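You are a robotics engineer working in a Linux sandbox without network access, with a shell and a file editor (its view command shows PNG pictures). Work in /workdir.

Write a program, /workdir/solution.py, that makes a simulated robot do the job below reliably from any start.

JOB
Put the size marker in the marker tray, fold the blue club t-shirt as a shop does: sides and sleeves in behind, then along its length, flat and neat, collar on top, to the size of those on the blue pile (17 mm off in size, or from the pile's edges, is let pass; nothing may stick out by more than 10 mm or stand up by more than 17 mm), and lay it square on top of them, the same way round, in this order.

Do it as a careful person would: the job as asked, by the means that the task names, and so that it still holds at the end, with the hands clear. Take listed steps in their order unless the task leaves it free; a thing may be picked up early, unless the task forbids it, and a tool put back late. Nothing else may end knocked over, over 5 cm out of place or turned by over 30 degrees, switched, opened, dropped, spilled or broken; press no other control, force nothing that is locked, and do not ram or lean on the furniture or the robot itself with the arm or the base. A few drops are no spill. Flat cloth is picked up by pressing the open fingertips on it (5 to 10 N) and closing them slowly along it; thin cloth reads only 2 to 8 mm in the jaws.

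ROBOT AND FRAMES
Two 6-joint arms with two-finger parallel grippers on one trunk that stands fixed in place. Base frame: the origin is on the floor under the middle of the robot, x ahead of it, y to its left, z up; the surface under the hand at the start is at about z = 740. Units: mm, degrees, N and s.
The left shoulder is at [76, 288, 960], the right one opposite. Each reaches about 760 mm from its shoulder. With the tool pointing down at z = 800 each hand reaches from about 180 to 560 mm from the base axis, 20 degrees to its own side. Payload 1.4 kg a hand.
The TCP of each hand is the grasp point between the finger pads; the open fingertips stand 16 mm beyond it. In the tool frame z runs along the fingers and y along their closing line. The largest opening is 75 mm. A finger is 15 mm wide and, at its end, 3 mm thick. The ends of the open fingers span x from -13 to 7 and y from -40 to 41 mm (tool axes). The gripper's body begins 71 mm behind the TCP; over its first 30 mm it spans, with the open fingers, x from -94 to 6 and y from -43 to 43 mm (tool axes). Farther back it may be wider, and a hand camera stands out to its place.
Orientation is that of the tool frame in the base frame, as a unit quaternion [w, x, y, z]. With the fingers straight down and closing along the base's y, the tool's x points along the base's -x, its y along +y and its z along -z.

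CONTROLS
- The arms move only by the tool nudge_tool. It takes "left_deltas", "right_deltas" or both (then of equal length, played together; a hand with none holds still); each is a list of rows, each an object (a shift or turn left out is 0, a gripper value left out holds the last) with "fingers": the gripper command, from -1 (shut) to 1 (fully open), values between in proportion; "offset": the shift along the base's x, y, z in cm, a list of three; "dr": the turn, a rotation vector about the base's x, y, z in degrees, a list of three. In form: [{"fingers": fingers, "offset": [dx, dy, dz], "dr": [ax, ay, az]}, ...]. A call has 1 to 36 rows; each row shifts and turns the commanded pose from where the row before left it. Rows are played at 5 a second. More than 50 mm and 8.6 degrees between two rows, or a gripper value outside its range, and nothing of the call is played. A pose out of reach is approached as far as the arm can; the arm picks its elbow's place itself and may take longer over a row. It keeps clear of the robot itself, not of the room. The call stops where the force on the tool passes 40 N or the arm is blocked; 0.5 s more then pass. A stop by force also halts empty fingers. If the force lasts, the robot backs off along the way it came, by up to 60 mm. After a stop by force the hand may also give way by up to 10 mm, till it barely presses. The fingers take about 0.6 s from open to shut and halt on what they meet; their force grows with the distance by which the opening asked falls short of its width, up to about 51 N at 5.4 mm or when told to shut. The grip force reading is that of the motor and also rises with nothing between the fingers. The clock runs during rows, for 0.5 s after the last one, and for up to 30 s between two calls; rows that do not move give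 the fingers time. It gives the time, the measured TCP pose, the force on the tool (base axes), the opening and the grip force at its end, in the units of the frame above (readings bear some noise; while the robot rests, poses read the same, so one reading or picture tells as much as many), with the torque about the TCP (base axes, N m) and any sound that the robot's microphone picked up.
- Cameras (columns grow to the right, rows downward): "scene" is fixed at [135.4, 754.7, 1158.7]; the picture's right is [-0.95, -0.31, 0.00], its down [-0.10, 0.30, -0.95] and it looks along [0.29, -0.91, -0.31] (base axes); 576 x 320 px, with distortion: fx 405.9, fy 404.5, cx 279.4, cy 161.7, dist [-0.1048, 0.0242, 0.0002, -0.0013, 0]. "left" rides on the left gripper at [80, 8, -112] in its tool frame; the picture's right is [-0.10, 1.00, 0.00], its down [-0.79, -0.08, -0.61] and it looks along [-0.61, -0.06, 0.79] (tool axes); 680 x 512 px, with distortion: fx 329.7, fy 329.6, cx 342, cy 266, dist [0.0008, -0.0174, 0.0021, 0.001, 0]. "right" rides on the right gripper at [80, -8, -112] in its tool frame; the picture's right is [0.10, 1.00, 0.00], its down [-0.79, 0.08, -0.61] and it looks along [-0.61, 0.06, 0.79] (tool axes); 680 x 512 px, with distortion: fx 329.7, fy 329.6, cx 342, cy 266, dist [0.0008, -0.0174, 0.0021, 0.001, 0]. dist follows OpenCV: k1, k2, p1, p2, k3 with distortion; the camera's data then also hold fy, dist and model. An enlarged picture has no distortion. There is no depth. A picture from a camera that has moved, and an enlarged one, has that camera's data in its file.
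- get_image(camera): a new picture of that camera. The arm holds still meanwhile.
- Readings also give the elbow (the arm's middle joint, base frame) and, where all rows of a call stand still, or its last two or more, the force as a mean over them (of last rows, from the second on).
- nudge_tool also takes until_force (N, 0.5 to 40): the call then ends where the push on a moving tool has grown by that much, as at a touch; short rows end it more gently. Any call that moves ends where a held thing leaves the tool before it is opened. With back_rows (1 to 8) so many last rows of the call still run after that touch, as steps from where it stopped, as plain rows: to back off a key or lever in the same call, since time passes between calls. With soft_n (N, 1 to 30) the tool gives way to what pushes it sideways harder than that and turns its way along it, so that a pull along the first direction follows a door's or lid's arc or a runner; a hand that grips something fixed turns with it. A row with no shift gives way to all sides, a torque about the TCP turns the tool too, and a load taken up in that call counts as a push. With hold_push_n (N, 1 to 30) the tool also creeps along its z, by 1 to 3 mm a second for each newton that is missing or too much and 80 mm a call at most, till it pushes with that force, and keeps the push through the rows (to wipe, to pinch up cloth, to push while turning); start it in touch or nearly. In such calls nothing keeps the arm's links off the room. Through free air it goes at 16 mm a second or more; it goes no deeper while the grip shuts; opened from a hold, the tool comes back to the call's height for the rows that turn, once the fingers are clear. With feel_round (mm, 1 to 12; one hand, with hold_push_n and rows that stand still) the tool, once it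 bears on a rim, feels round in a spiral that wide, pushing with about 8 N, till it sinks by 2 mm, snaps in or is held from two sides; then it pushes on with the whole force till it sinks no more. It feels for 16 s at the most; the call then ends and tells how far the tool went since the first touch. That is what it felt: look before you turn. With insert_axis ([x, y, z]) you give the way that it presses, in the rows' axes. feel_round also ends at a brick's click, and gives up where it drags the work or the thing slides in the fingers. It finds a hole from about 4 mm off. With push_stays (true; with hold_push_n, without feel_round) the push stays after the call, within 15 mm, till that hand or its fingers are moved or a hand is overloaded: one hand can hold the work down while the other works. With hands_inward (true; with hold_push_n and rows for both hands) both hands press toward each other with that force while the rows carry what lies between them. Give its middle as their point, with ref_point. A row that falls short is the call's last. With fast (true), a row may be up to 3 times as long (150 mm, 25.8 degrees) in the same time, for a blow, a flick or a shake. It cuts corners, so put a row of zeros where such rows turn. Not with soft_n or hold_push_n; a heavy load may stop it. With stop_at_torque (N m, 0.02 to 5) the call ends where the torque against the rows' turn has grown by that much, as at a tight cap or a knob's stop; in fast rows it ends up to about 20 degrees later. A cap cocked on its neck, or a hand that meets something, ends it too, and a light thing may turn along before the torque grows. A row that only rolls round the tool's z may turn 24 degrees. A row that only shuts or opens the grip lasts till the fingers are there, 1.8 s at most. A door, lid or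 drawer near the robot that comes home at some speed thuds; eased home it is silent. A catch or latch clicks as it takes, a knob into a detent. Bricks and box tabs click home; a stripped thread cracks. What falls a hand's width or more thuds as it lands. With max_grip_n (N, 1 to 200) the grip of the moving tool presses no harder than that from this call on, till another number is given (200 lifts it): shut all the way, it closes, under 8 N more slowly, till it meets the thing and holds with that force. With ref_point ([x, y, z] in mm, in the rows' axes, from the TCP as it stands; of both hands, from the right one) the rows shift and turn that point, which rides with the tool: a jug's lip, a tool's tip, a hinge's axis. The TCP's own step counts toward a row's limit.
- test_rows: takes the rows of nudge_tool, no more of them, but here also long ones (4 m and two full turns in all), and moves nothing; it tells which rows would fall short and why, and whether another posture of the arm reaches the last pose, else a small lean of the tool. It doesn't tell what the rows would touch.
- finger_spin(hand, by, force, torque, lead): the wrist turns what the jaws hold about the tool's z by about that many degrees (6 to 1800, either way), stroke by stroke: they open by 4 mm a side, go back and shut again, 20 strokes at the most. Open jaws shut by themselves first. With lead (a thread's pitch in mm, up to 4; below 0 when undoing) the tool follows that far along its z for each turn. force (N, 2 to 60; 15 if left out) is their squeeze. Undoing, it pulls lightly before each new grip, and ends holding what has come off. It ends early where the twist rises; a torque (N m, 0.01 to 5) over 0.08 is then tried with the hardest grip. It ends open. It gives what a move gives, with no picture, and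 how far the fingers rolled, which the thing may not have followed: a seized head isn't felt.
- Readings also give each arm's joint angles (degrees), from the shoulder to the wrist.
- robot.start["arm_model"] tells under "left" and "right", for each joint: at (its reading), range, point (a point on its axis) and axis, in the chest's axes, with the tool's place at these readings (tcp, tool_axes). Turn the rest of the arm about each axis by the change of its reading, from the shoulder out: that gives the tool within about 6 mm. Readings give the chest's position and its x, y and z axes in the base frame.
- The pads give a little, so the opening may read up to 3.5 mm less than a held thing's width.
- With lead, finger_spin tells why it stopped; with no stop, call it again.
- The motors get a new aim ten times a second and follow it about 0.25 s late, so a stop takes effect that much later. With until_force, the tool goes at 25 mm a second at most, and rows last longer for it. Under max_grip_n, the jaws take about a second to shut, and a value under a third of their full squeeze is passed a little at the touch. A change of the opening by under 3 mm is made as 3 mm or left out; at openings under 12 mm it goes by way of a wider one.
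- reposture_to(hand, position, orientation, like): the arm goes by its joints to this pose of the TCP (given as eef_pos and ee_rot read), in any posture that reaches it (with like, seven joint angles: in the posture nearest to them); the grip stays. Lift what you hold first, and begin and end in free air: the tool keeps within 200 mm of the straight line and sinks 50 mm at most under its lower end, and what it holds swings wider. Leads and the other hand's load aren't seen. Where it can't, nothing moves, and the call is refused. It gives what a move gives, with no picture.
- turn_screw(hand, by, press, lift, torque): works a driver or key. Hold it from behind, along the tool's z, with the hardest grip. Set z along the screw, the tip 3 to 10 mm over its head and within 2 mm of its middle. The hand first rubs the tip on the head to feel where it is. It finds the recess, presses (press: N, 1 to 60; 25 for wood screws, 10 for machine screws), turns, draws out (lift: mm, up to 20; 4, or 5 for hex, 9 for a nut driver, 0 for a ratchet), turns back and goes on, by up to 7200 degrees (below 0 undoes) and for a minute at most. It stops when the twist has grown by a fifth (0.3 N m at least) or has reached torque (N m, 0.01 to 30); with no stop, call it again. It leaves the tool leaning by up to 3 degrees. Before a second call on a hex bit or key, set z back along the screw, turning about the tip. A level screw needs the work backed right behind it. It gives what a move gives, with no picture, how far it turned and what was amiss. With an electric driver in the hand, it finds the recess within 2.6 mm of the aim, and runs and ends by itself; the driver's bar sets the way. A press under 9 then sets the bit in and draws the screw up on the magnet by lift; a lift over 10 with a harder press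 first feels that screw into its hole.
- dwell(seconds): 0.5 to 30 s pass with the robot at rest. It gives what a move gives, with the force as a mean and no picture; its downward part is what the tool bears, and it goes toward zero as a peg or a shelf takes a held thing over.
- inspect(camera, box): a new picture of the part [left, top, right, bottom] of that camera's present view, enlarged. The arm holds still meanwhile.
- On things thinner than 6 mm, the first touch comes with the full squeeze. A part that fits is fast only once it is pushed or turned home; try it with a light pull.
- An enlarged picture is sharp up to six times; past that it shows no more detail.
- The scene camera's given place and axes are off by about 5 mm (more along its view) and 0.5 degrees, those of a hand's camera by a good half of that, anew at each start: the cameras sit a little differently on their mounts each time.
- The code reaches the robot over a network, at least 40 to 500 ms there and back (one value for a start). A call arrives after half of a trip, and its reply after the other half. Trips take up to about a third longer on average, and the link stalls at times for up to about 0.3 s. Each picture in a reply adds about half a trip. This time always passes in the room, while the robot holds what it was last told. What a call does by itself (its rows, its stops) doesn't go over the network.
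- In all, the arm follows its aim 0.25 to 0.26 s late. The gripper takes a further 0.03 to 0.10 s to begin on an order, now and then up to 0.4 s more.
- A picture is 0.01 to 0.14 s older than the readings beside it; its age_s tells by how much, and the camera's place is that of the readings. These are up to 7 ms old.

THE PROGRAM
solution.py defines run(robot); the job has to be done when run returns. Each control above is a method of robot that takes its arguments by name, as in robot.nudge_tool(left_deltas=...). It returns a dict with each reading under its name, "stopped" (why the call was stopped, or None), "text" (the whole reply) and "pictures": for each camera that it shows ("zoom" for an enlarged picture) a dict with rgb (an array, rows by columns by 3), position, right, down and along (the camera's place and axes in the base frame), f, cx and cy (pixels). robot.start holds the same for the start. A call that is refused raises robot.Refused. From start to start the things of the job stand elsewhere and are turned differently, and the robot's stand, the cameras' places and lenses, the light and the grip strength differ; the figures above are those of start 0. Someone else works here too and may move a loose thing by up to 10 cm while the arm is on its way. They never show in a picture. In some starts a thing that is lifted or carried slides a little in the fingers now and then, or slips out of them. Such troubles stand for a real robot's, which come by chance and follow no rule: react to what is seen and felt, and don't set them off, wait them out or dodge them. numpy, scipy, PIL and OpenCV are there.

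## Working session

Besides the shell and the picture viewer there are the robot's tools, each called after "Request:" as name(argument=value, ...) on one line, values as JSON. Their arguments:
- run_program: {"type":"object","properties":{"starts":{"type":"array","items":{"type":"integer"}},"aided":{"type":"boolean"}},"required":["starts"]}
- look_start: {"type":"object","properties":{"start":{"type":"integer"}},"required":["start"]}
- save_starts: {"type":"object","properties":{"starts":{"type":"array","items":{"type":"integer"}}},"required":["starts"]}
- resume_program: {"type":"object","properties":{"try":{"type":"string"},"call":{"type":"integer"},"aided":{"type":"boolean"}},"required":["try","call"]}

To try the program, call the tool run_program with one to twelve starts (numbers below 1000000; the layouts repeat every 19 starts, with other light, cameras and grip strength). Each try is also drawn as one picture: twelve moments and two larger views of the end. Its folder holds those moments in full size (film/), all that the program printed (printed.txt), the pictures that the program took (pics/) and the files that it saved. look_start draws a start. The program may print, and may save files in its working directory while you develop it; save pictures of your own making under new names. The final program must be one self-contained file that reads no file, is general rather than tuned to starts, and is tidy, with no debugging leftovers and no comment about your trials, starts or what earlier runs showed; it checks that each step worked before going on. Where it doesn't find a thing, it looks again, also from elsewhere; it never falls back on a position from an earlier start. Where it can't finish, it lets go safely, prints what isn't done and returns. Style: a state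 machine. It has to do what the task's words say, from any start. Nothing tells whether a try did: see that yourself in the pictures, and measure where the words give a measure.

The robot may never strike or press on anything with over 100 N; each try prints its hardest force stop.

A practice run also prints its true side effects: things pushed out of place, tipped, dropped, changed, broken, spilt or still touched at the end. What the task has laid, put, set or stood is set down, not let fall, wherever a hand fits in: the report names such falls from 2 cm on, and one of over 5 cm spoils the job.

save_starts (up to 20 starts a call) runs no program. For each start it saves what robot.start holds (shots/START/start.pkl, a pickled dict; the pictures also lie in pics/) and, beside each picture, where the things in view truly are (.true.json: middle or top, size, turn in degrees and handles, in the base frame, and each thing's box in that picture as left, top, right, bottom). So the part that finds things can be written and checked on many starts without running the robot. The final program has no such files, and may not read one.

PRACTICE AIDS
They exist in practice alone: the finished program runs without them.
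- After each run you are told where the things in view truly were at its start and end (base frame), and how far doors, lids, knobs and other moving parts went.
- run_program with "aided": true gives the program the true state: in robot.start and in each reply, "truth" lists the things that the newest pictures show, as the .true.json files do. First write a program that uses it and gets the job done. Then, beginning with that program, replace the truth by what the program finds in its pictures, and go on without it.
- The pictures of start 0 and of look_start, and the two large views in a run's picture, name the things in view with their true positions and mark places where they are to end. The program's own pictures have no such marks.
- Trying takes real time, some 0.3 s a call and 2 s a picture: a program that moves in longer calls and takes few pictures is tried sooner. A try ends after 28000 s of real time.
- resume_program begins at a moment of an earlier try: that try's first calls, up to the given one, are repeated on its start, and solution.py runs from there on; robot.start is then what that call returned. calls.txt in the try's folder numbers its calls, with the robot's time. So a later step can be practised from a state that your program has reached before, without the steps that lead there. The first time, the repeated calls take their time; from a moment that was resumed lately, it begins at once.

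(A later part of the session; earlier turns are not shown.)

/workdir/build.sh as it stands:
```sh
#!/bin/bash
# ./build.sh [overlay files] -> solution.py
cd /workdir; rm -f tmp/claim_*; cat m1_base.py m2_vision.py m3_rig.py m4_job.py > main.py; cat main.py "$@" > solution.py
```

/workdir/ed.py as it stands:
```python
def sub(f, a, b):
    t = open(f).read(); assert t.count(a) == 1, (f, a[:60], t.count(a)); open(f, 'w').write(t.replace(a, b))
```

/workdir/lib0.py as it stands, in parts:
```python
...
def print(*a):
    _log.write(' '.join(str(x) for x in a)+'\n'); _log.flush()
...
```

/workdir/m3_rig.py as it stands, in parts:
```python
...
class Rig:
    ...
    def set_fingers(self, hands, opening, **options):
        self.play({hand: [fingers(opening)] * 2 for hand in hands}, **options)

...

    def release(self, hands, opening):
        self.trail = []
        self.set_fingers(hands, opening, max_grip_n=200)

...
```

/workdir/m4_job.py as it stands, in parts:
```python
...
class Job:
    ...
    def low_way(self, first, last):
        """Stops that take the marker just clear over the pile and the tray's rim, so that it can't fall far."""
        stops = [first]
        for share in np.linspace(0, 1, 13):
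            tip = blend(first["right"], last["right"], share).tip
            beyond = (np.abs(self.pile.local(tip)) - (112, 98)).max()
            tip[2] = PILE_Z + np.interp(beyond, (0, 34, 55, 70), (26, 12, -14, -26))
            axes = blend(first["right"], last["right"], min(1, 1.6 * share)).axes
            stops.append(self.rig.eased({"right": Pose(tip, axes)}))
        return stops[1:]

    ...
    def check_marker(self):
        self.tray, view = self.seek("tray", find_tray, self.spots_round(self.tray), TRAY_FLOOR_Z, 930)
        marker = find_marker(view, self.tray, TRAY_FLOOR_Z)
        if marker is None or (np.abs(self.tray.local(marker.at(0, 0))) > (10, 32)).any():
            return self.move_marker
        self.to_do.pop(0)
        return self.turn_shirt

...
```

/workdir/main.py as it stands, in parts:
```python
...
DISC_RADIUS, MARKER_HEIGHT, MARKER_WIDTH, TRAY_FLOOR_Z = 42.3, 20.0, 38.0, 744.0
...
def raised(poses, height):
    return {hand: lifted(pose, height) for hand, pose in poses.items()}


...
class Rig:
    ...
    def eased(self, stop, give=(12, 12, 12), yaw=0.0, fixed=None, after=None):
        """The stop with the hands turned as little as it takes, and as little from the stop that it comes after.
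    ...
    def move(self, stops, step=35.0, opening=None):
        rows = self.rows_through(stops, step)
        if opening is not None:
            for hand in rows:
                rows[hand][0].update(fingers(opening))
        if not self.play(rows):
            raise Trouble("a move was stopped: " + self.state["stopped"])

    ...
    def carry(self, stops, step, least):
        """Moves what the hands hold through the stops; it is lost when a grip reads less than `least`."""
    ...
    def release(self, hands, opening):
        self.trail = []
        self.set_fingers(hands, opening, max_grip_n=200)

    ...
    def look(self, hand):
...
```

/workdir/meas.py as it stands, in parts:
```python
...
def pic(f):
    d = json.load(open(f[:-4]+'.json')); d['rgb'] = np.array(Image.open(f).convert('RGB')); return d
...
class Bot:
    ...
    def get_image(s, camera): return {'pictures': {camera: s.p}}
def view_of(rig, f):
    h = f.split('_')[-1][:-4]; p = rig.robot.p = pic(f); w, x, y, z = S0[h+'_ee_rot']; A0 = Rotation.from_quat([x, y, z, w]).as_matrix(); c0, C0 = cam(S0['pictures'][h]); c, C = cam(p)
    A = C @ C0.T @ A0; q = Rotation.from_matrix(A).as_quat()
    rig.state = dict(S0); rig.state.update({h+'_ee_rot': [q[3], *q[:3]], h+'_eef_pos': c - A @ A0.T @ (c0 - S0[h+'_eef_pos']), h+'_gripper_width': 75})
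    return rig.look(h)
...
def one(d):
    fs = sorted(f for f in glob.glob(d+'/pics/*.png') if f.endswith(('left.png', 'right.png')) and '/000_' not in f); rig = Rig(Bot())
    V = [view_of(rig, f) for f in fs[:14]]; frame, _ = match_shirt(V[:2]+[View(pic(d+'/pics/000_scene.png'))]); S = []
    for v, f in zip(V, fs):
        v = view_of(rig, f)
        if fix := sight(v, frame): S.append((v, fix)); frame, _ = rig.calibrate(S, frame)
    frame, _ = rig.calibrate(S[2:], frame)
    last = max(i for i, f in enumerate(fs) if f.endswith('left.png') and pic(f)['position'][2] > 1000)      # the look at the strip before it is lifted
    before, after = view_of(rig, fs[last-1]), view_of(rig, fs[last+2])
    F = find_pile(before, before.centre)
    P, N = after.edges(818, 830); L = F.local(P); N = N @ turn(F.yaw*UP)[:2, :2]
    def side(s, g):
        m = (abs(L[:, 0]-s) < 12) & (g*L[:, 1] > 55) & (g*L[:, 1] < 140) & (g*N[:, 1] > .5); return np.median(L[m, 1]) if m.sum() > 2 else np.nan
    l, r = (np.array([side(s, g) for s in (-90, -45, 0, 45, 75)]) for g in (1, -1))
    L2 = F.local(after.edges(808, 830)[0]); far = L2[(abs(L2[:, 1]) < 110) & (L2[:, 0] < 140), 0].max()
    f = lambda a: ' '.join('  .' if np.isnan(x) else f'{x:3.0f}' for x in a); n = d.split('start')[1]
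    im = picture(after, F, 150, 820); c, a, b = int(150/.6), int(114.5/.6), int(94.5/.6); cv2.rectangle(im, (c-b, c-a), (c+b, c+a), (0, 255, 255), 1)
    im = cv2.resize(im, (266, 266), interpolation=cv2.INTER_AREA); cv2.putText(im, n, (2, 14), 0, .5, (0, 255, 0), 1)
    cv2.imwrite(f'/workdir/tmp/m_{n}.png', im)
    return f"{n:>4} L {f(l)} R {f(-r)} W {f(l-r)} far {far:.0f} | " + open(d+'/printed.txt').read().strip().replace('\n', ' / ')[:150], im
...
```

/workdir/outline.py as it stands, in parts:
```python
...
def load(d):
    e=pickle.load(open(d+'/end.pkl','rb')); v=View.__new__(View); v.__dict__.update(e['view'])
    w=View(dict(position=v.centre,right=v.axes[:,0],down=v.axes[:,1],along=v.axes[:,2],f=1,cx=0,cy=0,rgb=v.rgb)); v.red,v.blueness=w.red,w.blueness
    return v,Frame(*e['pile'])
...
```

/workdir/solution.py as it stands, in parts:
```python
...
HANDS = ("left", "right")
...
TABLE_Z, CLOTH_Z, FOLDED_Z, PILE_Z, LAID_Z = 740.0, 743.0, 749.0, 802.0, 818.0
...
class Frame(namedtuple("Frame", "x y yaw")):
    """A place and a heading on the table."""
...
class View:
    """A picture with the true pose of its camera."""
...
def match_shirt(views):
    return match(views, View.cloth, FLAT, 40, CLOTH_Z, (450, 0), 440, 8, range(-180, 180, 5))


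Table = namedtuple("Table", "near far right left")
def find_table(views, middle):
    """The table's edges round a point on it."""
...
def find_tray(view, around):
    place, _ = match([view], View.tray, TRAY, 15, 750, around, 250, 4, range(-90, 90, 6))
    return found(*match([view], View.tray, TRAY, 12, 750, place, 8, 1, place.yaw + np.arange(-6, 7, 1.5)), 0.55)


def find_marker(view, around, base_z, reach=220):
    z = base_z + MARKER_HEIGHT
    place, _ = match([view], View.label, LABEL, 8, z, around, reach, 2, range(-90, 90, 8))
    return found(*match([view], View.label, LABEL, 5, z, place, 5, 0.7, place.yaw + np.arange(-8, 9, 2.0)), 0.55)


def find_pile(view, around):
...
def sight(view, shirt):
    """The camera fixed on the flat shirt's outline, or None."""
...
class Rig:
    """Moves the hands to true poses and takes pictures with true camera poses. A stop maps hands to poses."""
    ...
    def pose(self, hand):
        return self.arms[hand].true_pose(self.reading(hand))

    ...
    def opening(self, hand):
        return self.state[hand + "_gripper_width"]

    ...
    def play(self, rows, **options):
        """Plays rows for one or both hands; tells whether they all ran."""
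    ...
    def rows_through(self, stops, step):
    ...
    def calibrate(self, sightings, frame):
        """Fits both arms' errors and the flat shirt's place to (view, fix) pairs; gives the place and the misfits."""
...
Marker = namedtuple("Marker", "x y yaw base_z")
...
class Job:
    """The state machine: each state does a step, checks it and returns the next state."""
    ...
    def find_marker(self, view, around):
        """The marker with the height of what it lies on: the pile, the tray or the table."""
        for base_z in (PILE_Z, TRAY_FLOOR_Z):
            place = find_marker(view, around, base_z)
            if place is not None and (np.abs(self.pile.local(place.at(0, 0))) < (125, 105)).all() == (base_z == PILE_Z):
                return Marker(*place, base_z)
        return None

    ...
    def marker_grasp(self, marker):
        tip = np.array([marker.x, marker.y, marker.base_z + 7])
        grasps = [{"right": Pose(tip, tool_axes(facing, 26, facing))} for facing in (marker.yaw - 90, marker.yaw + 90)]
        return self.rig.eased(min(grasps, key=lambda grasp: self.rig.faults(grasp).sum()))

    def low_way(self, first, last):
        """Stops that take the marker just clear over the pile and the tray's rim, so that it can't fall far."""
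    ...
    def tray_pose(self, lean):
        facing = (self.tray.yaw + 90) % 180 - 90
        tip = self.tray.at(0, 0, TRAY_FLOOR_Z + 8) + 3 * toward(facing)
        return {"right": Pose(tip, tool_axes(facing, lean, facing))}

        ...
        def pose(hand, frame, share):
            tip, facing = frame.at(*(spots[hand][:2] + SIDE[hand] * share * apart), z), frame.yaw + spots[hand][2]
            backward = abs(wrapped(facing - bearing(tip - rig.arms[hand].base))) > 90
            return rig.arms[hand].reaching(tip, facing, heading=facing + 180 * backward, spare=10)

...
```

View /workdir/tmp/a.png

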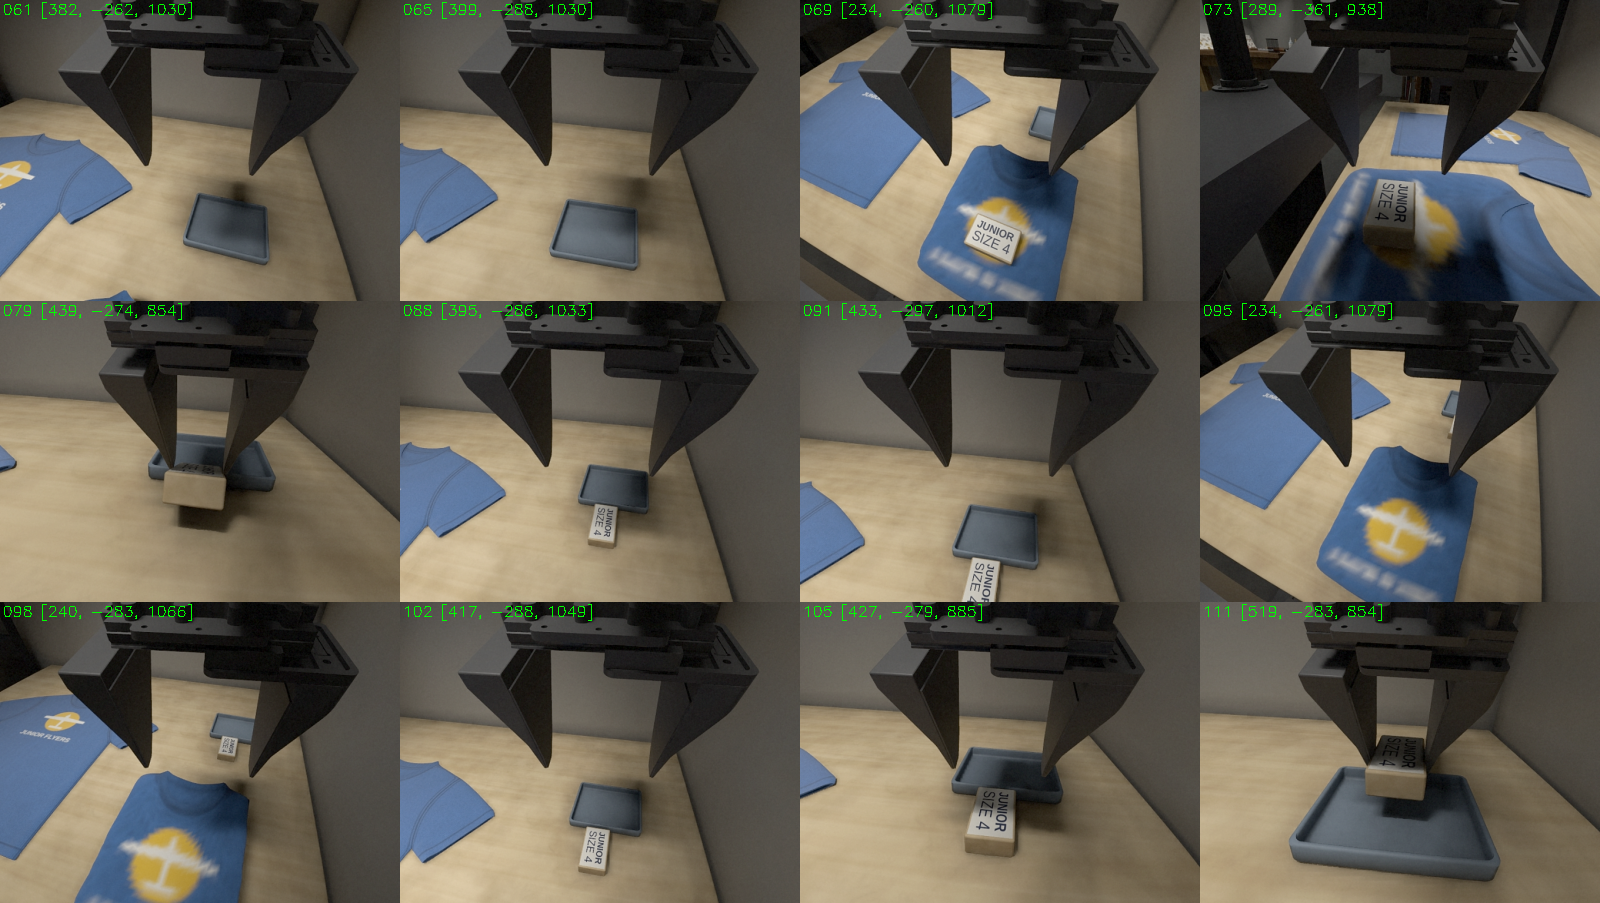

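```bash
cd /workdir && grep -H "move_marker/carry.*STOP" runs/03[2-8]_start*/log.txt | sed -E 's/stopped in (row [0-9]+).*\| r/\1 r/' | cut -c1-150; for d in runs/03[5-8]_start*; do grep -A1 "move_marker/set_fingers" $d/log.txt | grep carry | grep -v STOP | head -1 | sed -E 's/.*\| r //' ; done | tr '\n' ';' | cut -c1-1500; echo; cat m4_job.py | sed -n '/def move_marker/,/def check_marker/p' | head -5; ls runs/039_start206/film runs/039_start201/film | tr '\n' ' '; sed -n 52,75p runs/039_start201/calls.txt | tr '\n' ';'
```

```text
runs/032_start3/log.txt:64 [move_marker/carry] t=108.1 rt=3 STOP row 4 r [304, -257, 877] F[-1, 0, -1] w17.6
runs/033_start107/log.txt:58 [move_marker/carry] t=99.9 rt=2 STOP row 4 r [313, -275, 877] F[0, 0, -2] w10.8
runs/034_start111/log.txt:61 [move_marker/carry] t=121.8 rt=10 STOP row 18 r [550, -266, 881] F[-1, 0, -1] w8.2
runs/037_start137/log.txt:64 [move_marker/carry] t=107.2 rt=5 STOP row 6 r [392, -314, 829] F[0, 0, 0] w0.0
[498, -286, 778] F[-3, 0, 0] w37.4;[553, -530, 778] F[-3, 2, 1] w37.5;[559, -326, 778] F[-3, 1, 0] w37.4;[552, -325, 778] F[-3, 0, 1] w37.5;[507, -327, 778] F[-3, 0, 0] w37.4;[618, -388, 781] F[-4, 1, 0] w37.4;[576, -272, 779] F[-4, 0, 0] w37.3;[573, -278, 779] F[-3, 1, 0] w37.4;[564, -282, 779] F[-3, 1, 3] w36.9;[516, -277, 781] F[-2, 0, 1] w37.4;[574, -328, 779] F[-2, 0, 1] w37.4;[509, -278, 781] F[-2, 1, 2] w37.4;[554, -533, 778] F[-4, 0, 0] w37.4;[558, -326, 779] F[-3, 0, 1] w37.4;[555, -325, 779] F[-3, 1, 0] w37.4;[554, -332, 780] F[-4, 0, 1] w37.4;[565, -323, 778] F[-3, 1, 0] w37.4;[507, -326, 777] F[-3, 0, 1] w37.4;[614, -389, 781] F[-5, 1, 0] w37.4;[555, -333, 779] F[-3, 0, 1] w37.4;[577, -267, 778] F[-3, 0, 1] w37.4;[550, -322, 779] F[-3, 0, 0] w37.5;[553, -325, 778] F[-3, 0, 0] w37.4;[575, -328, 781] F[-3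, 0, 0] w37.4;[567, -281, 778] F[-3, -1, 0] w37.3;[506, -279, 778] F[-3, 0, 0] w37.5;[568, -333, 778] F[-4, 0, 0] w37.4;[623, -373, 780] F[-4, 1, 0] w37.4;[499, -284, 779] F[-3, 1, 0] w37.4;[515, -279, 778] F[-3, 0, 1] w37.5;[554, -530, 781] F[-4, 2, 0] w37.2;[554, -325, 778] F[-2, 0, 1] w37.5;[565, -327, 778] F[-3, 0, 0] w37.4;[619, -386, 780] F[-4, 1, 0] w37.5;[550, -321, 778] F[-2, 1, 1] w37.4;[575, -327, 780] F[-2, 0, 0] w37.6;[571, -281, 778] F[-2, 1, 1] w37.4;[569, -282, 779] F[-3, 1, 1] w37.4;[509, -279, 778] F[-2, 0, 1] w37.0;[503, -285, 777] F[-4, -1, 0] w37.5;[515, -280, 779] F[-3, 0, 0] w37.4;[559, -532, 778] F[-4, 2, 0] w37.3;[560, -326, 779] F[-2, 2, 0]

    def move_marker(self):
        rig = self.rig
        marker, _ = self.seek("size marker", self.find_marker, self.spots_round(self.pile.at(-30, 0)), PILE_Z, 950)
        view = rig.look_from(rig.eased(raised(self.marker_grasp(marker), 55)), 64)[0]
        seen = find_marker(view, marker, marker.base_z, reach=14)
runs/039_start201/film: 00_0s.png 01_18s.png 02_35s.png 03_58s.png 04_79s.png 05_105s.png 06_129s.png 07_165s.png 08_198s.png 09_246s.png 10_294s.png 11_375s.png  runs/039_start206/film: 00_0s.png 01_18s.png 02_35s.png 03_60s.png 04_84s.png 05_101s.png 06_129s.png 07_152s.png 08_201s.png 09_249s.png 10_294s.png 11_358s.png 52 92.6 s nudge_tool;53 94.2 s dwell;54 94.3 s get_image;55 98.5 s nudge_tool;56 100.2 s dwell;57 100.3 s get_image;58 101.3 s nudge_tool;59 102.5 s nudge_tool;60 104.6 s nudge_tool;61 106.9 s nudge_tool;62 108.4 s nudge_tool;63 109.6 s nudge_tool;64 112.7 s nudge_tool;65 114.3 s dwell;66 114.5 s get_image;67 118.3 s nudge_tool;68 119.9 s dwell;69 120.1 s get_image;70 121.0 s nudge_tool;71 122.3 s nudge_tool;72 124.3 s nudge_tool;73 129.2 s nudge_tool;74 129.3 s get_image;75 130.3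 s nudge_tool;
```

```bash
cd /workdir && cp solution.py keep/solution_039.py && cat > t35.py <<'E'
import sys; sys.argv=['x']
exec(open('meas.py').read().split("if __name__")[0])
d='/workdir/runs/039_start206'
fs = sorted(f for f in glob.glob(d+'/pics/*.png') if f.endswith(('left.png', 'right.png')) and '/000_' not in f); rig = Rig(Bot())
V = [view_of(rig, f) for f in fs[:14]]; frame, _ = match_shirt(V[:2]+[View(pic(d+'/pics/000_scene.png'))]); S = []
for f in fs[:14]:
    v = view_of(rig, f)
    if fix := sight(v, frame): S.append((v, fix)); frame, _ = rig.calibrate(S, frame)
frame, _ = rig.calibrate(S[2:], frame)
g=lambda n: view_of(rig, f'{d}/pics/{n}_right.png')
v=g('058'); pile=find_pile(v,v.centre); v=g('065'); tray=find_tray(v,(555,-275)); v=g('069'); m=find_marker(v,pile,PILE_Z); v=g('073'); m2=find_marker(v,m,PILE_Z,reach=14)
print(pile,tray,m,m2)
pickle.dump(dict(err={h:rig.arms[h].errors for h in HANDS},pile=tuple(pile),tray=tuple(tray),marker=(m2.x,m2.y,m.yaw,PILE_Z),table=tuple(find_table([view_of(rig,f) for f in fs[2:15]],frame))),open('tmp/s206.pkl','wb'))
E
python3 t35.py; cat > e27.py <<'E'

import pickle
def run(robot):
    S = pickle.load(open('/workdir/tmp/s206.pkl', 'rb')); J = Job(robot); rig = J.rig
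    for h in HANDS: rig.arms[h].errors = S['err'][h]
    J.pile, J.tray, rig.table = Frame(*S['pile']), Frame(*S['tray']), Table(*S['table'])
    grasp = J.marker_grasp(Marker(*S['marker'])); lean = np.degrees(np.arcsin(-grasp["right"].axes[2, 0]))
    rows = rig.rows_through(J.low_way(grasp, J.tray_pose(lean)), 25)['right']; print(len(rows), 'rows')
    def note(tag):
        T = robot.get_image(camera='right')['truth']; m = [o for o in T if o['name'] == 'size marker']; t = [o for o in T if o['name'] == 'marker tray']
        tip = rig.pose('right').tip
        print(tag, np.round(tip), rig.opening('right'), m and (np.round(np.array(m[0]['centre'])-tip).tolist(), m[0]['tilt'], m[0]['foot_top_z']), t and t[0]['centre'])
    note(0)
    cuts = [0, 5, 9, 12, 14, 16, 18, len(rows)]
    for a, b in zip(cuts, cuts[1:]):
        if rows[a:b]: rig.play({'right': rows[a:b]}); note(b)
E
./build.sh e27.py
```

```text
Frame(x=np.float64(331.2242963883055), y=np.float64(-228.45643031437552), yaw=np.float64(0.5050578363994106)) Frame(x=np.int64(569), y=np.int64(-268), yaw=np.float64(0.0)) Frame(x=np.float64(288.5242963883055), y=np.float64(-227.75643031437554), yaw=np.float64(0.0)) Frame(x=np.float64(286.4242963883055), y=np.float64(-224.45643031437552), yaw=np.float64(-2.0))
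```

Request:
resume_program(try="039_start206", call=60, aided=true)

```text
start 206: the program ran to its end; ended at 111 s after 15 calls; force stops 0; side effects: cs tray was pushed out of place; cs marker is still touched; picture: runs/040_start206/film.png
truly, at the start (base frame, mm): size marker middle [274.0, -232.0, 812.0], turned -90.0 degrees; tray top [555.0, -275.0, 744.0], turned -90.0 degrees; blue club t-shirt middle [478.0, 165.0, 742.0], its own corners (two of the hem, then the upper outer ends) [[245.0, 329.0, 742.0], [248.0, -4.0, 742.0], [595.0, -86.0, 743.0], [590.0, 418.0, 743.0]], the middle of its top edge [681.0, 167.0, 742.0], 100% lying open; folded club t-shirt middle [319.0, -234.0, 792.0], turned -90.0 degrees; folded club t-shirt middle [327.0, -228.0, 771.0], turned -89.0 degrees; folded club t-shirt middle [319.0, -237.0, 750.0], turned -92.0 degrees; marker tray middle [555.0, -275.0, 748.0], turned -90.0 degrees
truly, at the end (base frame, mm): size marker middle [557.0, -276.0, 764.0], turned 178.0 degrees; tray top [633.0, -286.0, 744.0], turned -92.0 degrees; blue club t-shirt middle [478.0, 165.0, 742.0], its own corners (two of the hem, then the upper outer ends) [[245.0, 329.0, 742.0], [248.0, -4.0, 742.0], [595.0, -86.0, 743.0], [590.0, 418.0, 743.0]], the middle of its top edge [681.0, 167.0, 742.0], 100% lying open; marker tray middle [633.0, -286.0, 748.0], turned -92.0 degrees; folded club t-shirt middle [320.0, -234.0, 792.0], turned -90.0 degrees; folded club t-shirt middle [327.0, -228.0, 771.0], turned -89.0 degrees; folded club t-shirt middle [320.0, -237.0, 750.0], turned -92.0 degrees
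23 rows
0 [ 290. -224.  807.] 37.4 ([-14.0, -8.0, 3.0], 0, [800.0, 820.0]) [555.0, -275.0, 748.0]
5 [ 334. -231.  828.] 36.9 ([-14.0, -8.0, -15.0], 1, [803.0, 824.0]) [555.0, -275.0, 748.0]
9 [ 381. -238.  828.] 36.9 ([-16.0, -7.0, -15.0], 1, [802.0, 824.0]) [555.0, -275.0, 748.0]
12 [ 418. -243.  827.] 36.9 ([-17.0, -8.0, -15.0], 1, [802.0, 823.0]) [555.0, -275.0, 748.0]
14 [ 443. -247.  826.] 36.9 ([-17.0, -7.0, -14.0], 1, [801.0, 822.0]) [555.0, -275.0, 748.0]
16 [ 469. -250.  821.] 36.9 ([-19.0, -7.0, -15.0], 13, [790.0, 823.0]) [555.0, -275.0, 748.0]
18 [ 488. -254.  800.] 36.9 ([-21.0, -5.0, -14.0], 24, [764.0, 807.0]) [555.0, -275.0, 748.0]
23 [ 579. -269.  779.] 36.9 ([-21.0, -6.0, -15.0], 22, [744.0, 784.0]) [633.0, -286.0, 748.0]
```

```bash
cd /workdir && python3 - <<'E'
from ed import sub
f='m4_job.py'
sub(f,'''        """Stops that take the marker just clear over the pile and the tray's rim, so that it can't fall far."""''',
'''        """Stops so low that the marker can't fall far, yet clears pile and tray if it slides to the fingertips."""''')
sub(f,'np.interp(beyond, (0, 34, 55, 70), (26, 12, -14, -26))','np.interp(beyond, (0, 38, 62), (33, 29, -10))')
s=open('e27.py').read()
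a=s.index("    cuts = ")
s=s[:a]+'''    rig.carry(J.low_way(grasp, J.tray_pose(lean)), 25, MARKER_WIDTH - 10); note('carried')
    print('tray', find_tray(rig.look("right"), J.tray), J.tray)
    for height, step in ((16, 20), (0, 10)):
        rig.carry([rig.eased(raised(J.tray_pose(lean), height))], step, MARKER_WIDTH - 10); note(height); print(rig.state['right_ft_force'])
    rig.release(["right"], 56); note('released')
    rig.move([rig.eased(raised(J.tray_pose(lean), 80))], step=20); note('up')
    print(J.check_marker().__name__)
'''
open('e27.py','w').write(s)
E
./build.sh e27.py
```

```text
(no output)
```

Request:
resume_program(try="039_start206", call=60, aided=true)

```text
start 206: the program ran to its end; ended at 116 s after 15 calls; force stops 0; side effects: none; picture: runs/041_start206/film.png
truly, at the start (base frame, mm): size marker middle [274.0, -232.0, 812.0], turned -90.0 degrees; tray top [555.0, -275.0, 744.0], turned -90.0 degrees; blue club t-shirt middle [478.0, 165.0, 742.0], its own corners (two of the hem, then the upper outer ends) [[245.0, 329.0, 742.0], [248.0, -4.0, 742.0], [595.0, -86.0, 743.0], [590.0, 418.0, 743.0]], the middle of its top edge [681.0, 167.0, 742.0], 100% lying open; folded club t-shirt middle [319.0, -234.0, 792.0], turned -90.0 degrees; folded club t-shirt middle [327.0, -228.0, 771.0], turned -89.0 degrees; folded club t-shirt middle [319.0, -237.0, 750.0], turned -92.0 degrees; marker tray middle [555.0, -275.0, 748.0], turned -90.0 degrees
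truly, at the end (base frame, mm): size marker middle [551.0, -275.0, 754.0], turned 180.0 degrees; tray top [555.0, -275.0, 744.0], turned -90.0 degrees; blue club t-shirt middle [478.0, 165.0, 742.0], its own corners (two of the hem, then the upper outer ends) [[245.0, 329.0, 742.0], [248.0, -4.0, 742.0], [595.0, -86.0, 743.0], [590.0, 418.0, 743.0]], the middle of its top edge [681.0, 167.0, 742.0], 100% lying open; marker tray middle [555.0, -275.0, 748.0], turned -90.0 degrees; folded club t-shirt middle [320.0, -234.0, 792.0], turned -90.0 degrees; folded club t-shirt middle [327.0, -228.0, 771.0], turned -89.0 degrees; folded club t-shirt middle [320.0, -237.0, 750.0], turned -92.0 degrees
23 rows
0 [ 290. -224.  807.] 37.4 ([-14.0, -8.0, 3.0], 0, [800.0, 820.0]) [555.0, -275.0, 748.0]
carried [ 580. -267.  795.] 37.4 ([-18.0, -6.0, -2.0], 2, [781.0, 804.0]) [555.0, -275.0, 748.0]
tray Frame(x=np.int64(566), y=np.int64(-270), yaw=np.float64(1.5)) Frame(x=np.int64(569), y=np.int64(-268), yaw=np.float64(0.0))
16 [ 566. -270.  767.] 37.3 ([-17.0, -6.0, -3.0], 0, [754.0, 774.0]) [555.0, -275.0, 748.0]
[-0.3, -0.4, 1.3]
0 [ 567. -268.  756.] 37.3 ([-16.0, -7.0, -2.0], 0, [744.0, 764.0]) [555.0, -275.0, 748.0]
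[-5.8, 0.1, 16.4]
released [ 574. -267.  752.] 56.3 ([-23.0, -8.0, 2.0], 0, [744.0, 764.0]) [555.0, -275.0, 748.0]
up [ 575. -267.  828.] 56.3 ([-24.0, -8.0, -74.0], 0, [744.0, 764.0]) [555.0, -275.0, 748.0]
turn_shirt
```

```bash
cd /workdir && python3 - <<'E'
from ed import sub
f='m4_job.py'
sub(f,'''        for height, step in ((16, 20), (0, 10)):
            rig.carry([rig.eased(raised(self.tray_pose(lean), height))], step, MARKER_WIDTH - 10)
''','''        rig.carry([rig.eased(raised(self.tray_pose(lean), 22))], 20, MARKER_WIDTH - 10)
        rig.set_down(rig.eased(self.tray_pose(lean)))
''')
sub('m3_rig.py','''    def release(self, hands, opening):''','''    def set_down(self, stop):
        """Lowers what a hand holds to a stop, or till it stands if that is sooner."""
        self.play(self.rows_through([stop], 4), until_force=8)

    def release(self, hands, opening):''')
s=open('e27.py').read()
a=s.index("    for height, step in"); b=s.index("    rig.release(")
s=s[:a]+'''    rig.carry([rig.eased(raised(J.tray_pose(lean), 22))], 20, MARKER_WIDTH - 10); note(22)
    rig.set_down(rig.eased(J.tray_pose(lean))); note(0); print(rig.state['right_ft_force'], rig.state['stopped'])
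'''+s[b:]
s=s.replace("    rig.carry(J.low_way","    rig.release(['right'], 60); rig.move([raised(grasp, 40)]); rig.move([raised(grasp, 11)], step=10); rig.set_fingers(['right'], 0, max_grip_n=25); note('regrip')\n    rig.carry(J.low_way")
open('e27.py','w').write(s)
E
./build.sh e27.py
```

```text
(no output)
```

Request:
resume_program(try="039_start206", call=60, aided=true)

```text
start 206: the program ran to its end; ended at 122 s after 20 calls; force stops 0; side effects: none; picture: runs/042_start206/film.png
truly, at the start (base frame, mm): size marker middle [274.0, -232.0, 812.0], turned -90.0 degrees; tray top [555.0, -275.0, 744.0], turned -90.0 degrees; blue club t-shirt middle [478.0, 165.0, 742.0], its own corners (two of the hem, then the upper outer ends) [[245.0, 329.0, 742.0], [248.0, -4.0, 742.0], [595.0, -86.0, 743.0], [590.0, 418.0, 743.0]], the middle of its top edge [681.0, 167.0, 742.0], 100% lying open; folded club t-shirt middle [319.0, -234.0, 792.0], turned -90.0 degrees; folded club t-shirt middle [327.0, -228.0, 771.0], turned -89.0 degrees; folded club t-shirt middle [319.0, -237.0, 750.0], turned -92.0 degrees; marker tray middle [555.0, -275.0, 748.0], turned -90.0 degrees
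truly, at the end (base frame, mm): size marker middle [557.0, -273.0, 754.0], turned 179.0 degrees; tray top [555.0, -275.0, 744.0], turned -90.0 degrees; blue club t-shirt middle [478.0, 165.0, 742.0], its own corners (two of the hem, then the upper outer ends) [[245.0, 329.0, 742.0], [248.0, -4.0, 742.0], [595.0, -86.0, 743.0], [590.0, 418.0, 743.0]], the middle of its top edge [681.0, 167.0, 742.0], 100% lying open; marker tray middle [555.0, -275.0, 748.0], turned -90.0 degrees; folded club t-shirt middle [319.0, -233.0, 792.0], turned -91.0 degrees; folded club t-shirt middle [326.0, -228.0, 771.0], turned -89.0 degrees; folded club t-shirt middle [319.0, -236.0, 750.0], turned -92.0 degrees
23 rows
0 [ 290. -224.  807.] 37.4 ([-14.0, -8.0, 3.0], 0, [800.0, 820.0]) [555.0, -275.0, 748.0]
regrip [ 281. -227.  821.] 37.1 ([-13.0, -5.0, -9.0], 0, [802.0, 822.0]) [555.0, -275.0, 748.0]
carried [ 577. -267.  796.] 37.1 ([-15.0, -6.0, -8.0], 2, [777.0, 799.0]) [555.0, -275.0, 748.0]
tray Frame(x=np.int64(565), y=np.int64(-270), yaw=np.float64(1.5)) Frame(x=np.int64(569), y=np.int64(-268), yaw=np.float64(0.0))
22 [ 567. -268.  773.] 37.1 ([-14.0, -6.0, -8.0], 2, [754.0, 776.0]) [555.0, -275.0, 748.0]
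0 [ 570. -267.  761.] 37.1 ([-13.0, -6.0, -7.0], 0, [744.0, 764.0]) [555.0, -275.0, 748.0]
[3.6, 0.3, 2.8] stopped in row 6 (right hand): the force on the tool changed by as much as was asked; the commanded pose now lies on the row's line, as far along as the tool got
released [ 570. -268.  761.] 56.0 ([-13.0, -5.0, -7.0], 0, [744.0, 764.0]) [555.0, -275.0, 748.0]
up [ 576. -267.  830.] 56.0 ([-19.0, -6.0, -76.0], 0, [744.0, 764.0]) [555.0, -275.0, 748.0]
turn_shirt
```

```bash
cd /workdir && python3 - <<'E'
from ed import sub
sub('meas.py',"F = find_pile(before, before.centre)","F = next(p for d in (0, 100, 200) if (p := find_pile(before, before.centre + [d, 0, 0])))")
E
./build.sh && cmp main.py solution.py && python3 meas.py 039 204; python3 dry.py 2,4 | cut -c1-200; awk 'length>120' solution.py | wc -l
```

```text
 204 L  85  86  91  99 102 R  85  86  89  90  88 W 170 173 180 189 190 far 110 | Done.
Done.
== 2 calls 940 rows 940 cpu 7 room 2 turn_shir[-24.  32.] lay_on_pi[-36.  24.] withdraw[-35.  21.] check_lai[-36.  14.] return_pi[-28.  32.]
Done.
== 4 calls 877 rows 877 cpu 5 room 1 withdraw[-33. 171.] check_lai[-33. 171.]
0
```

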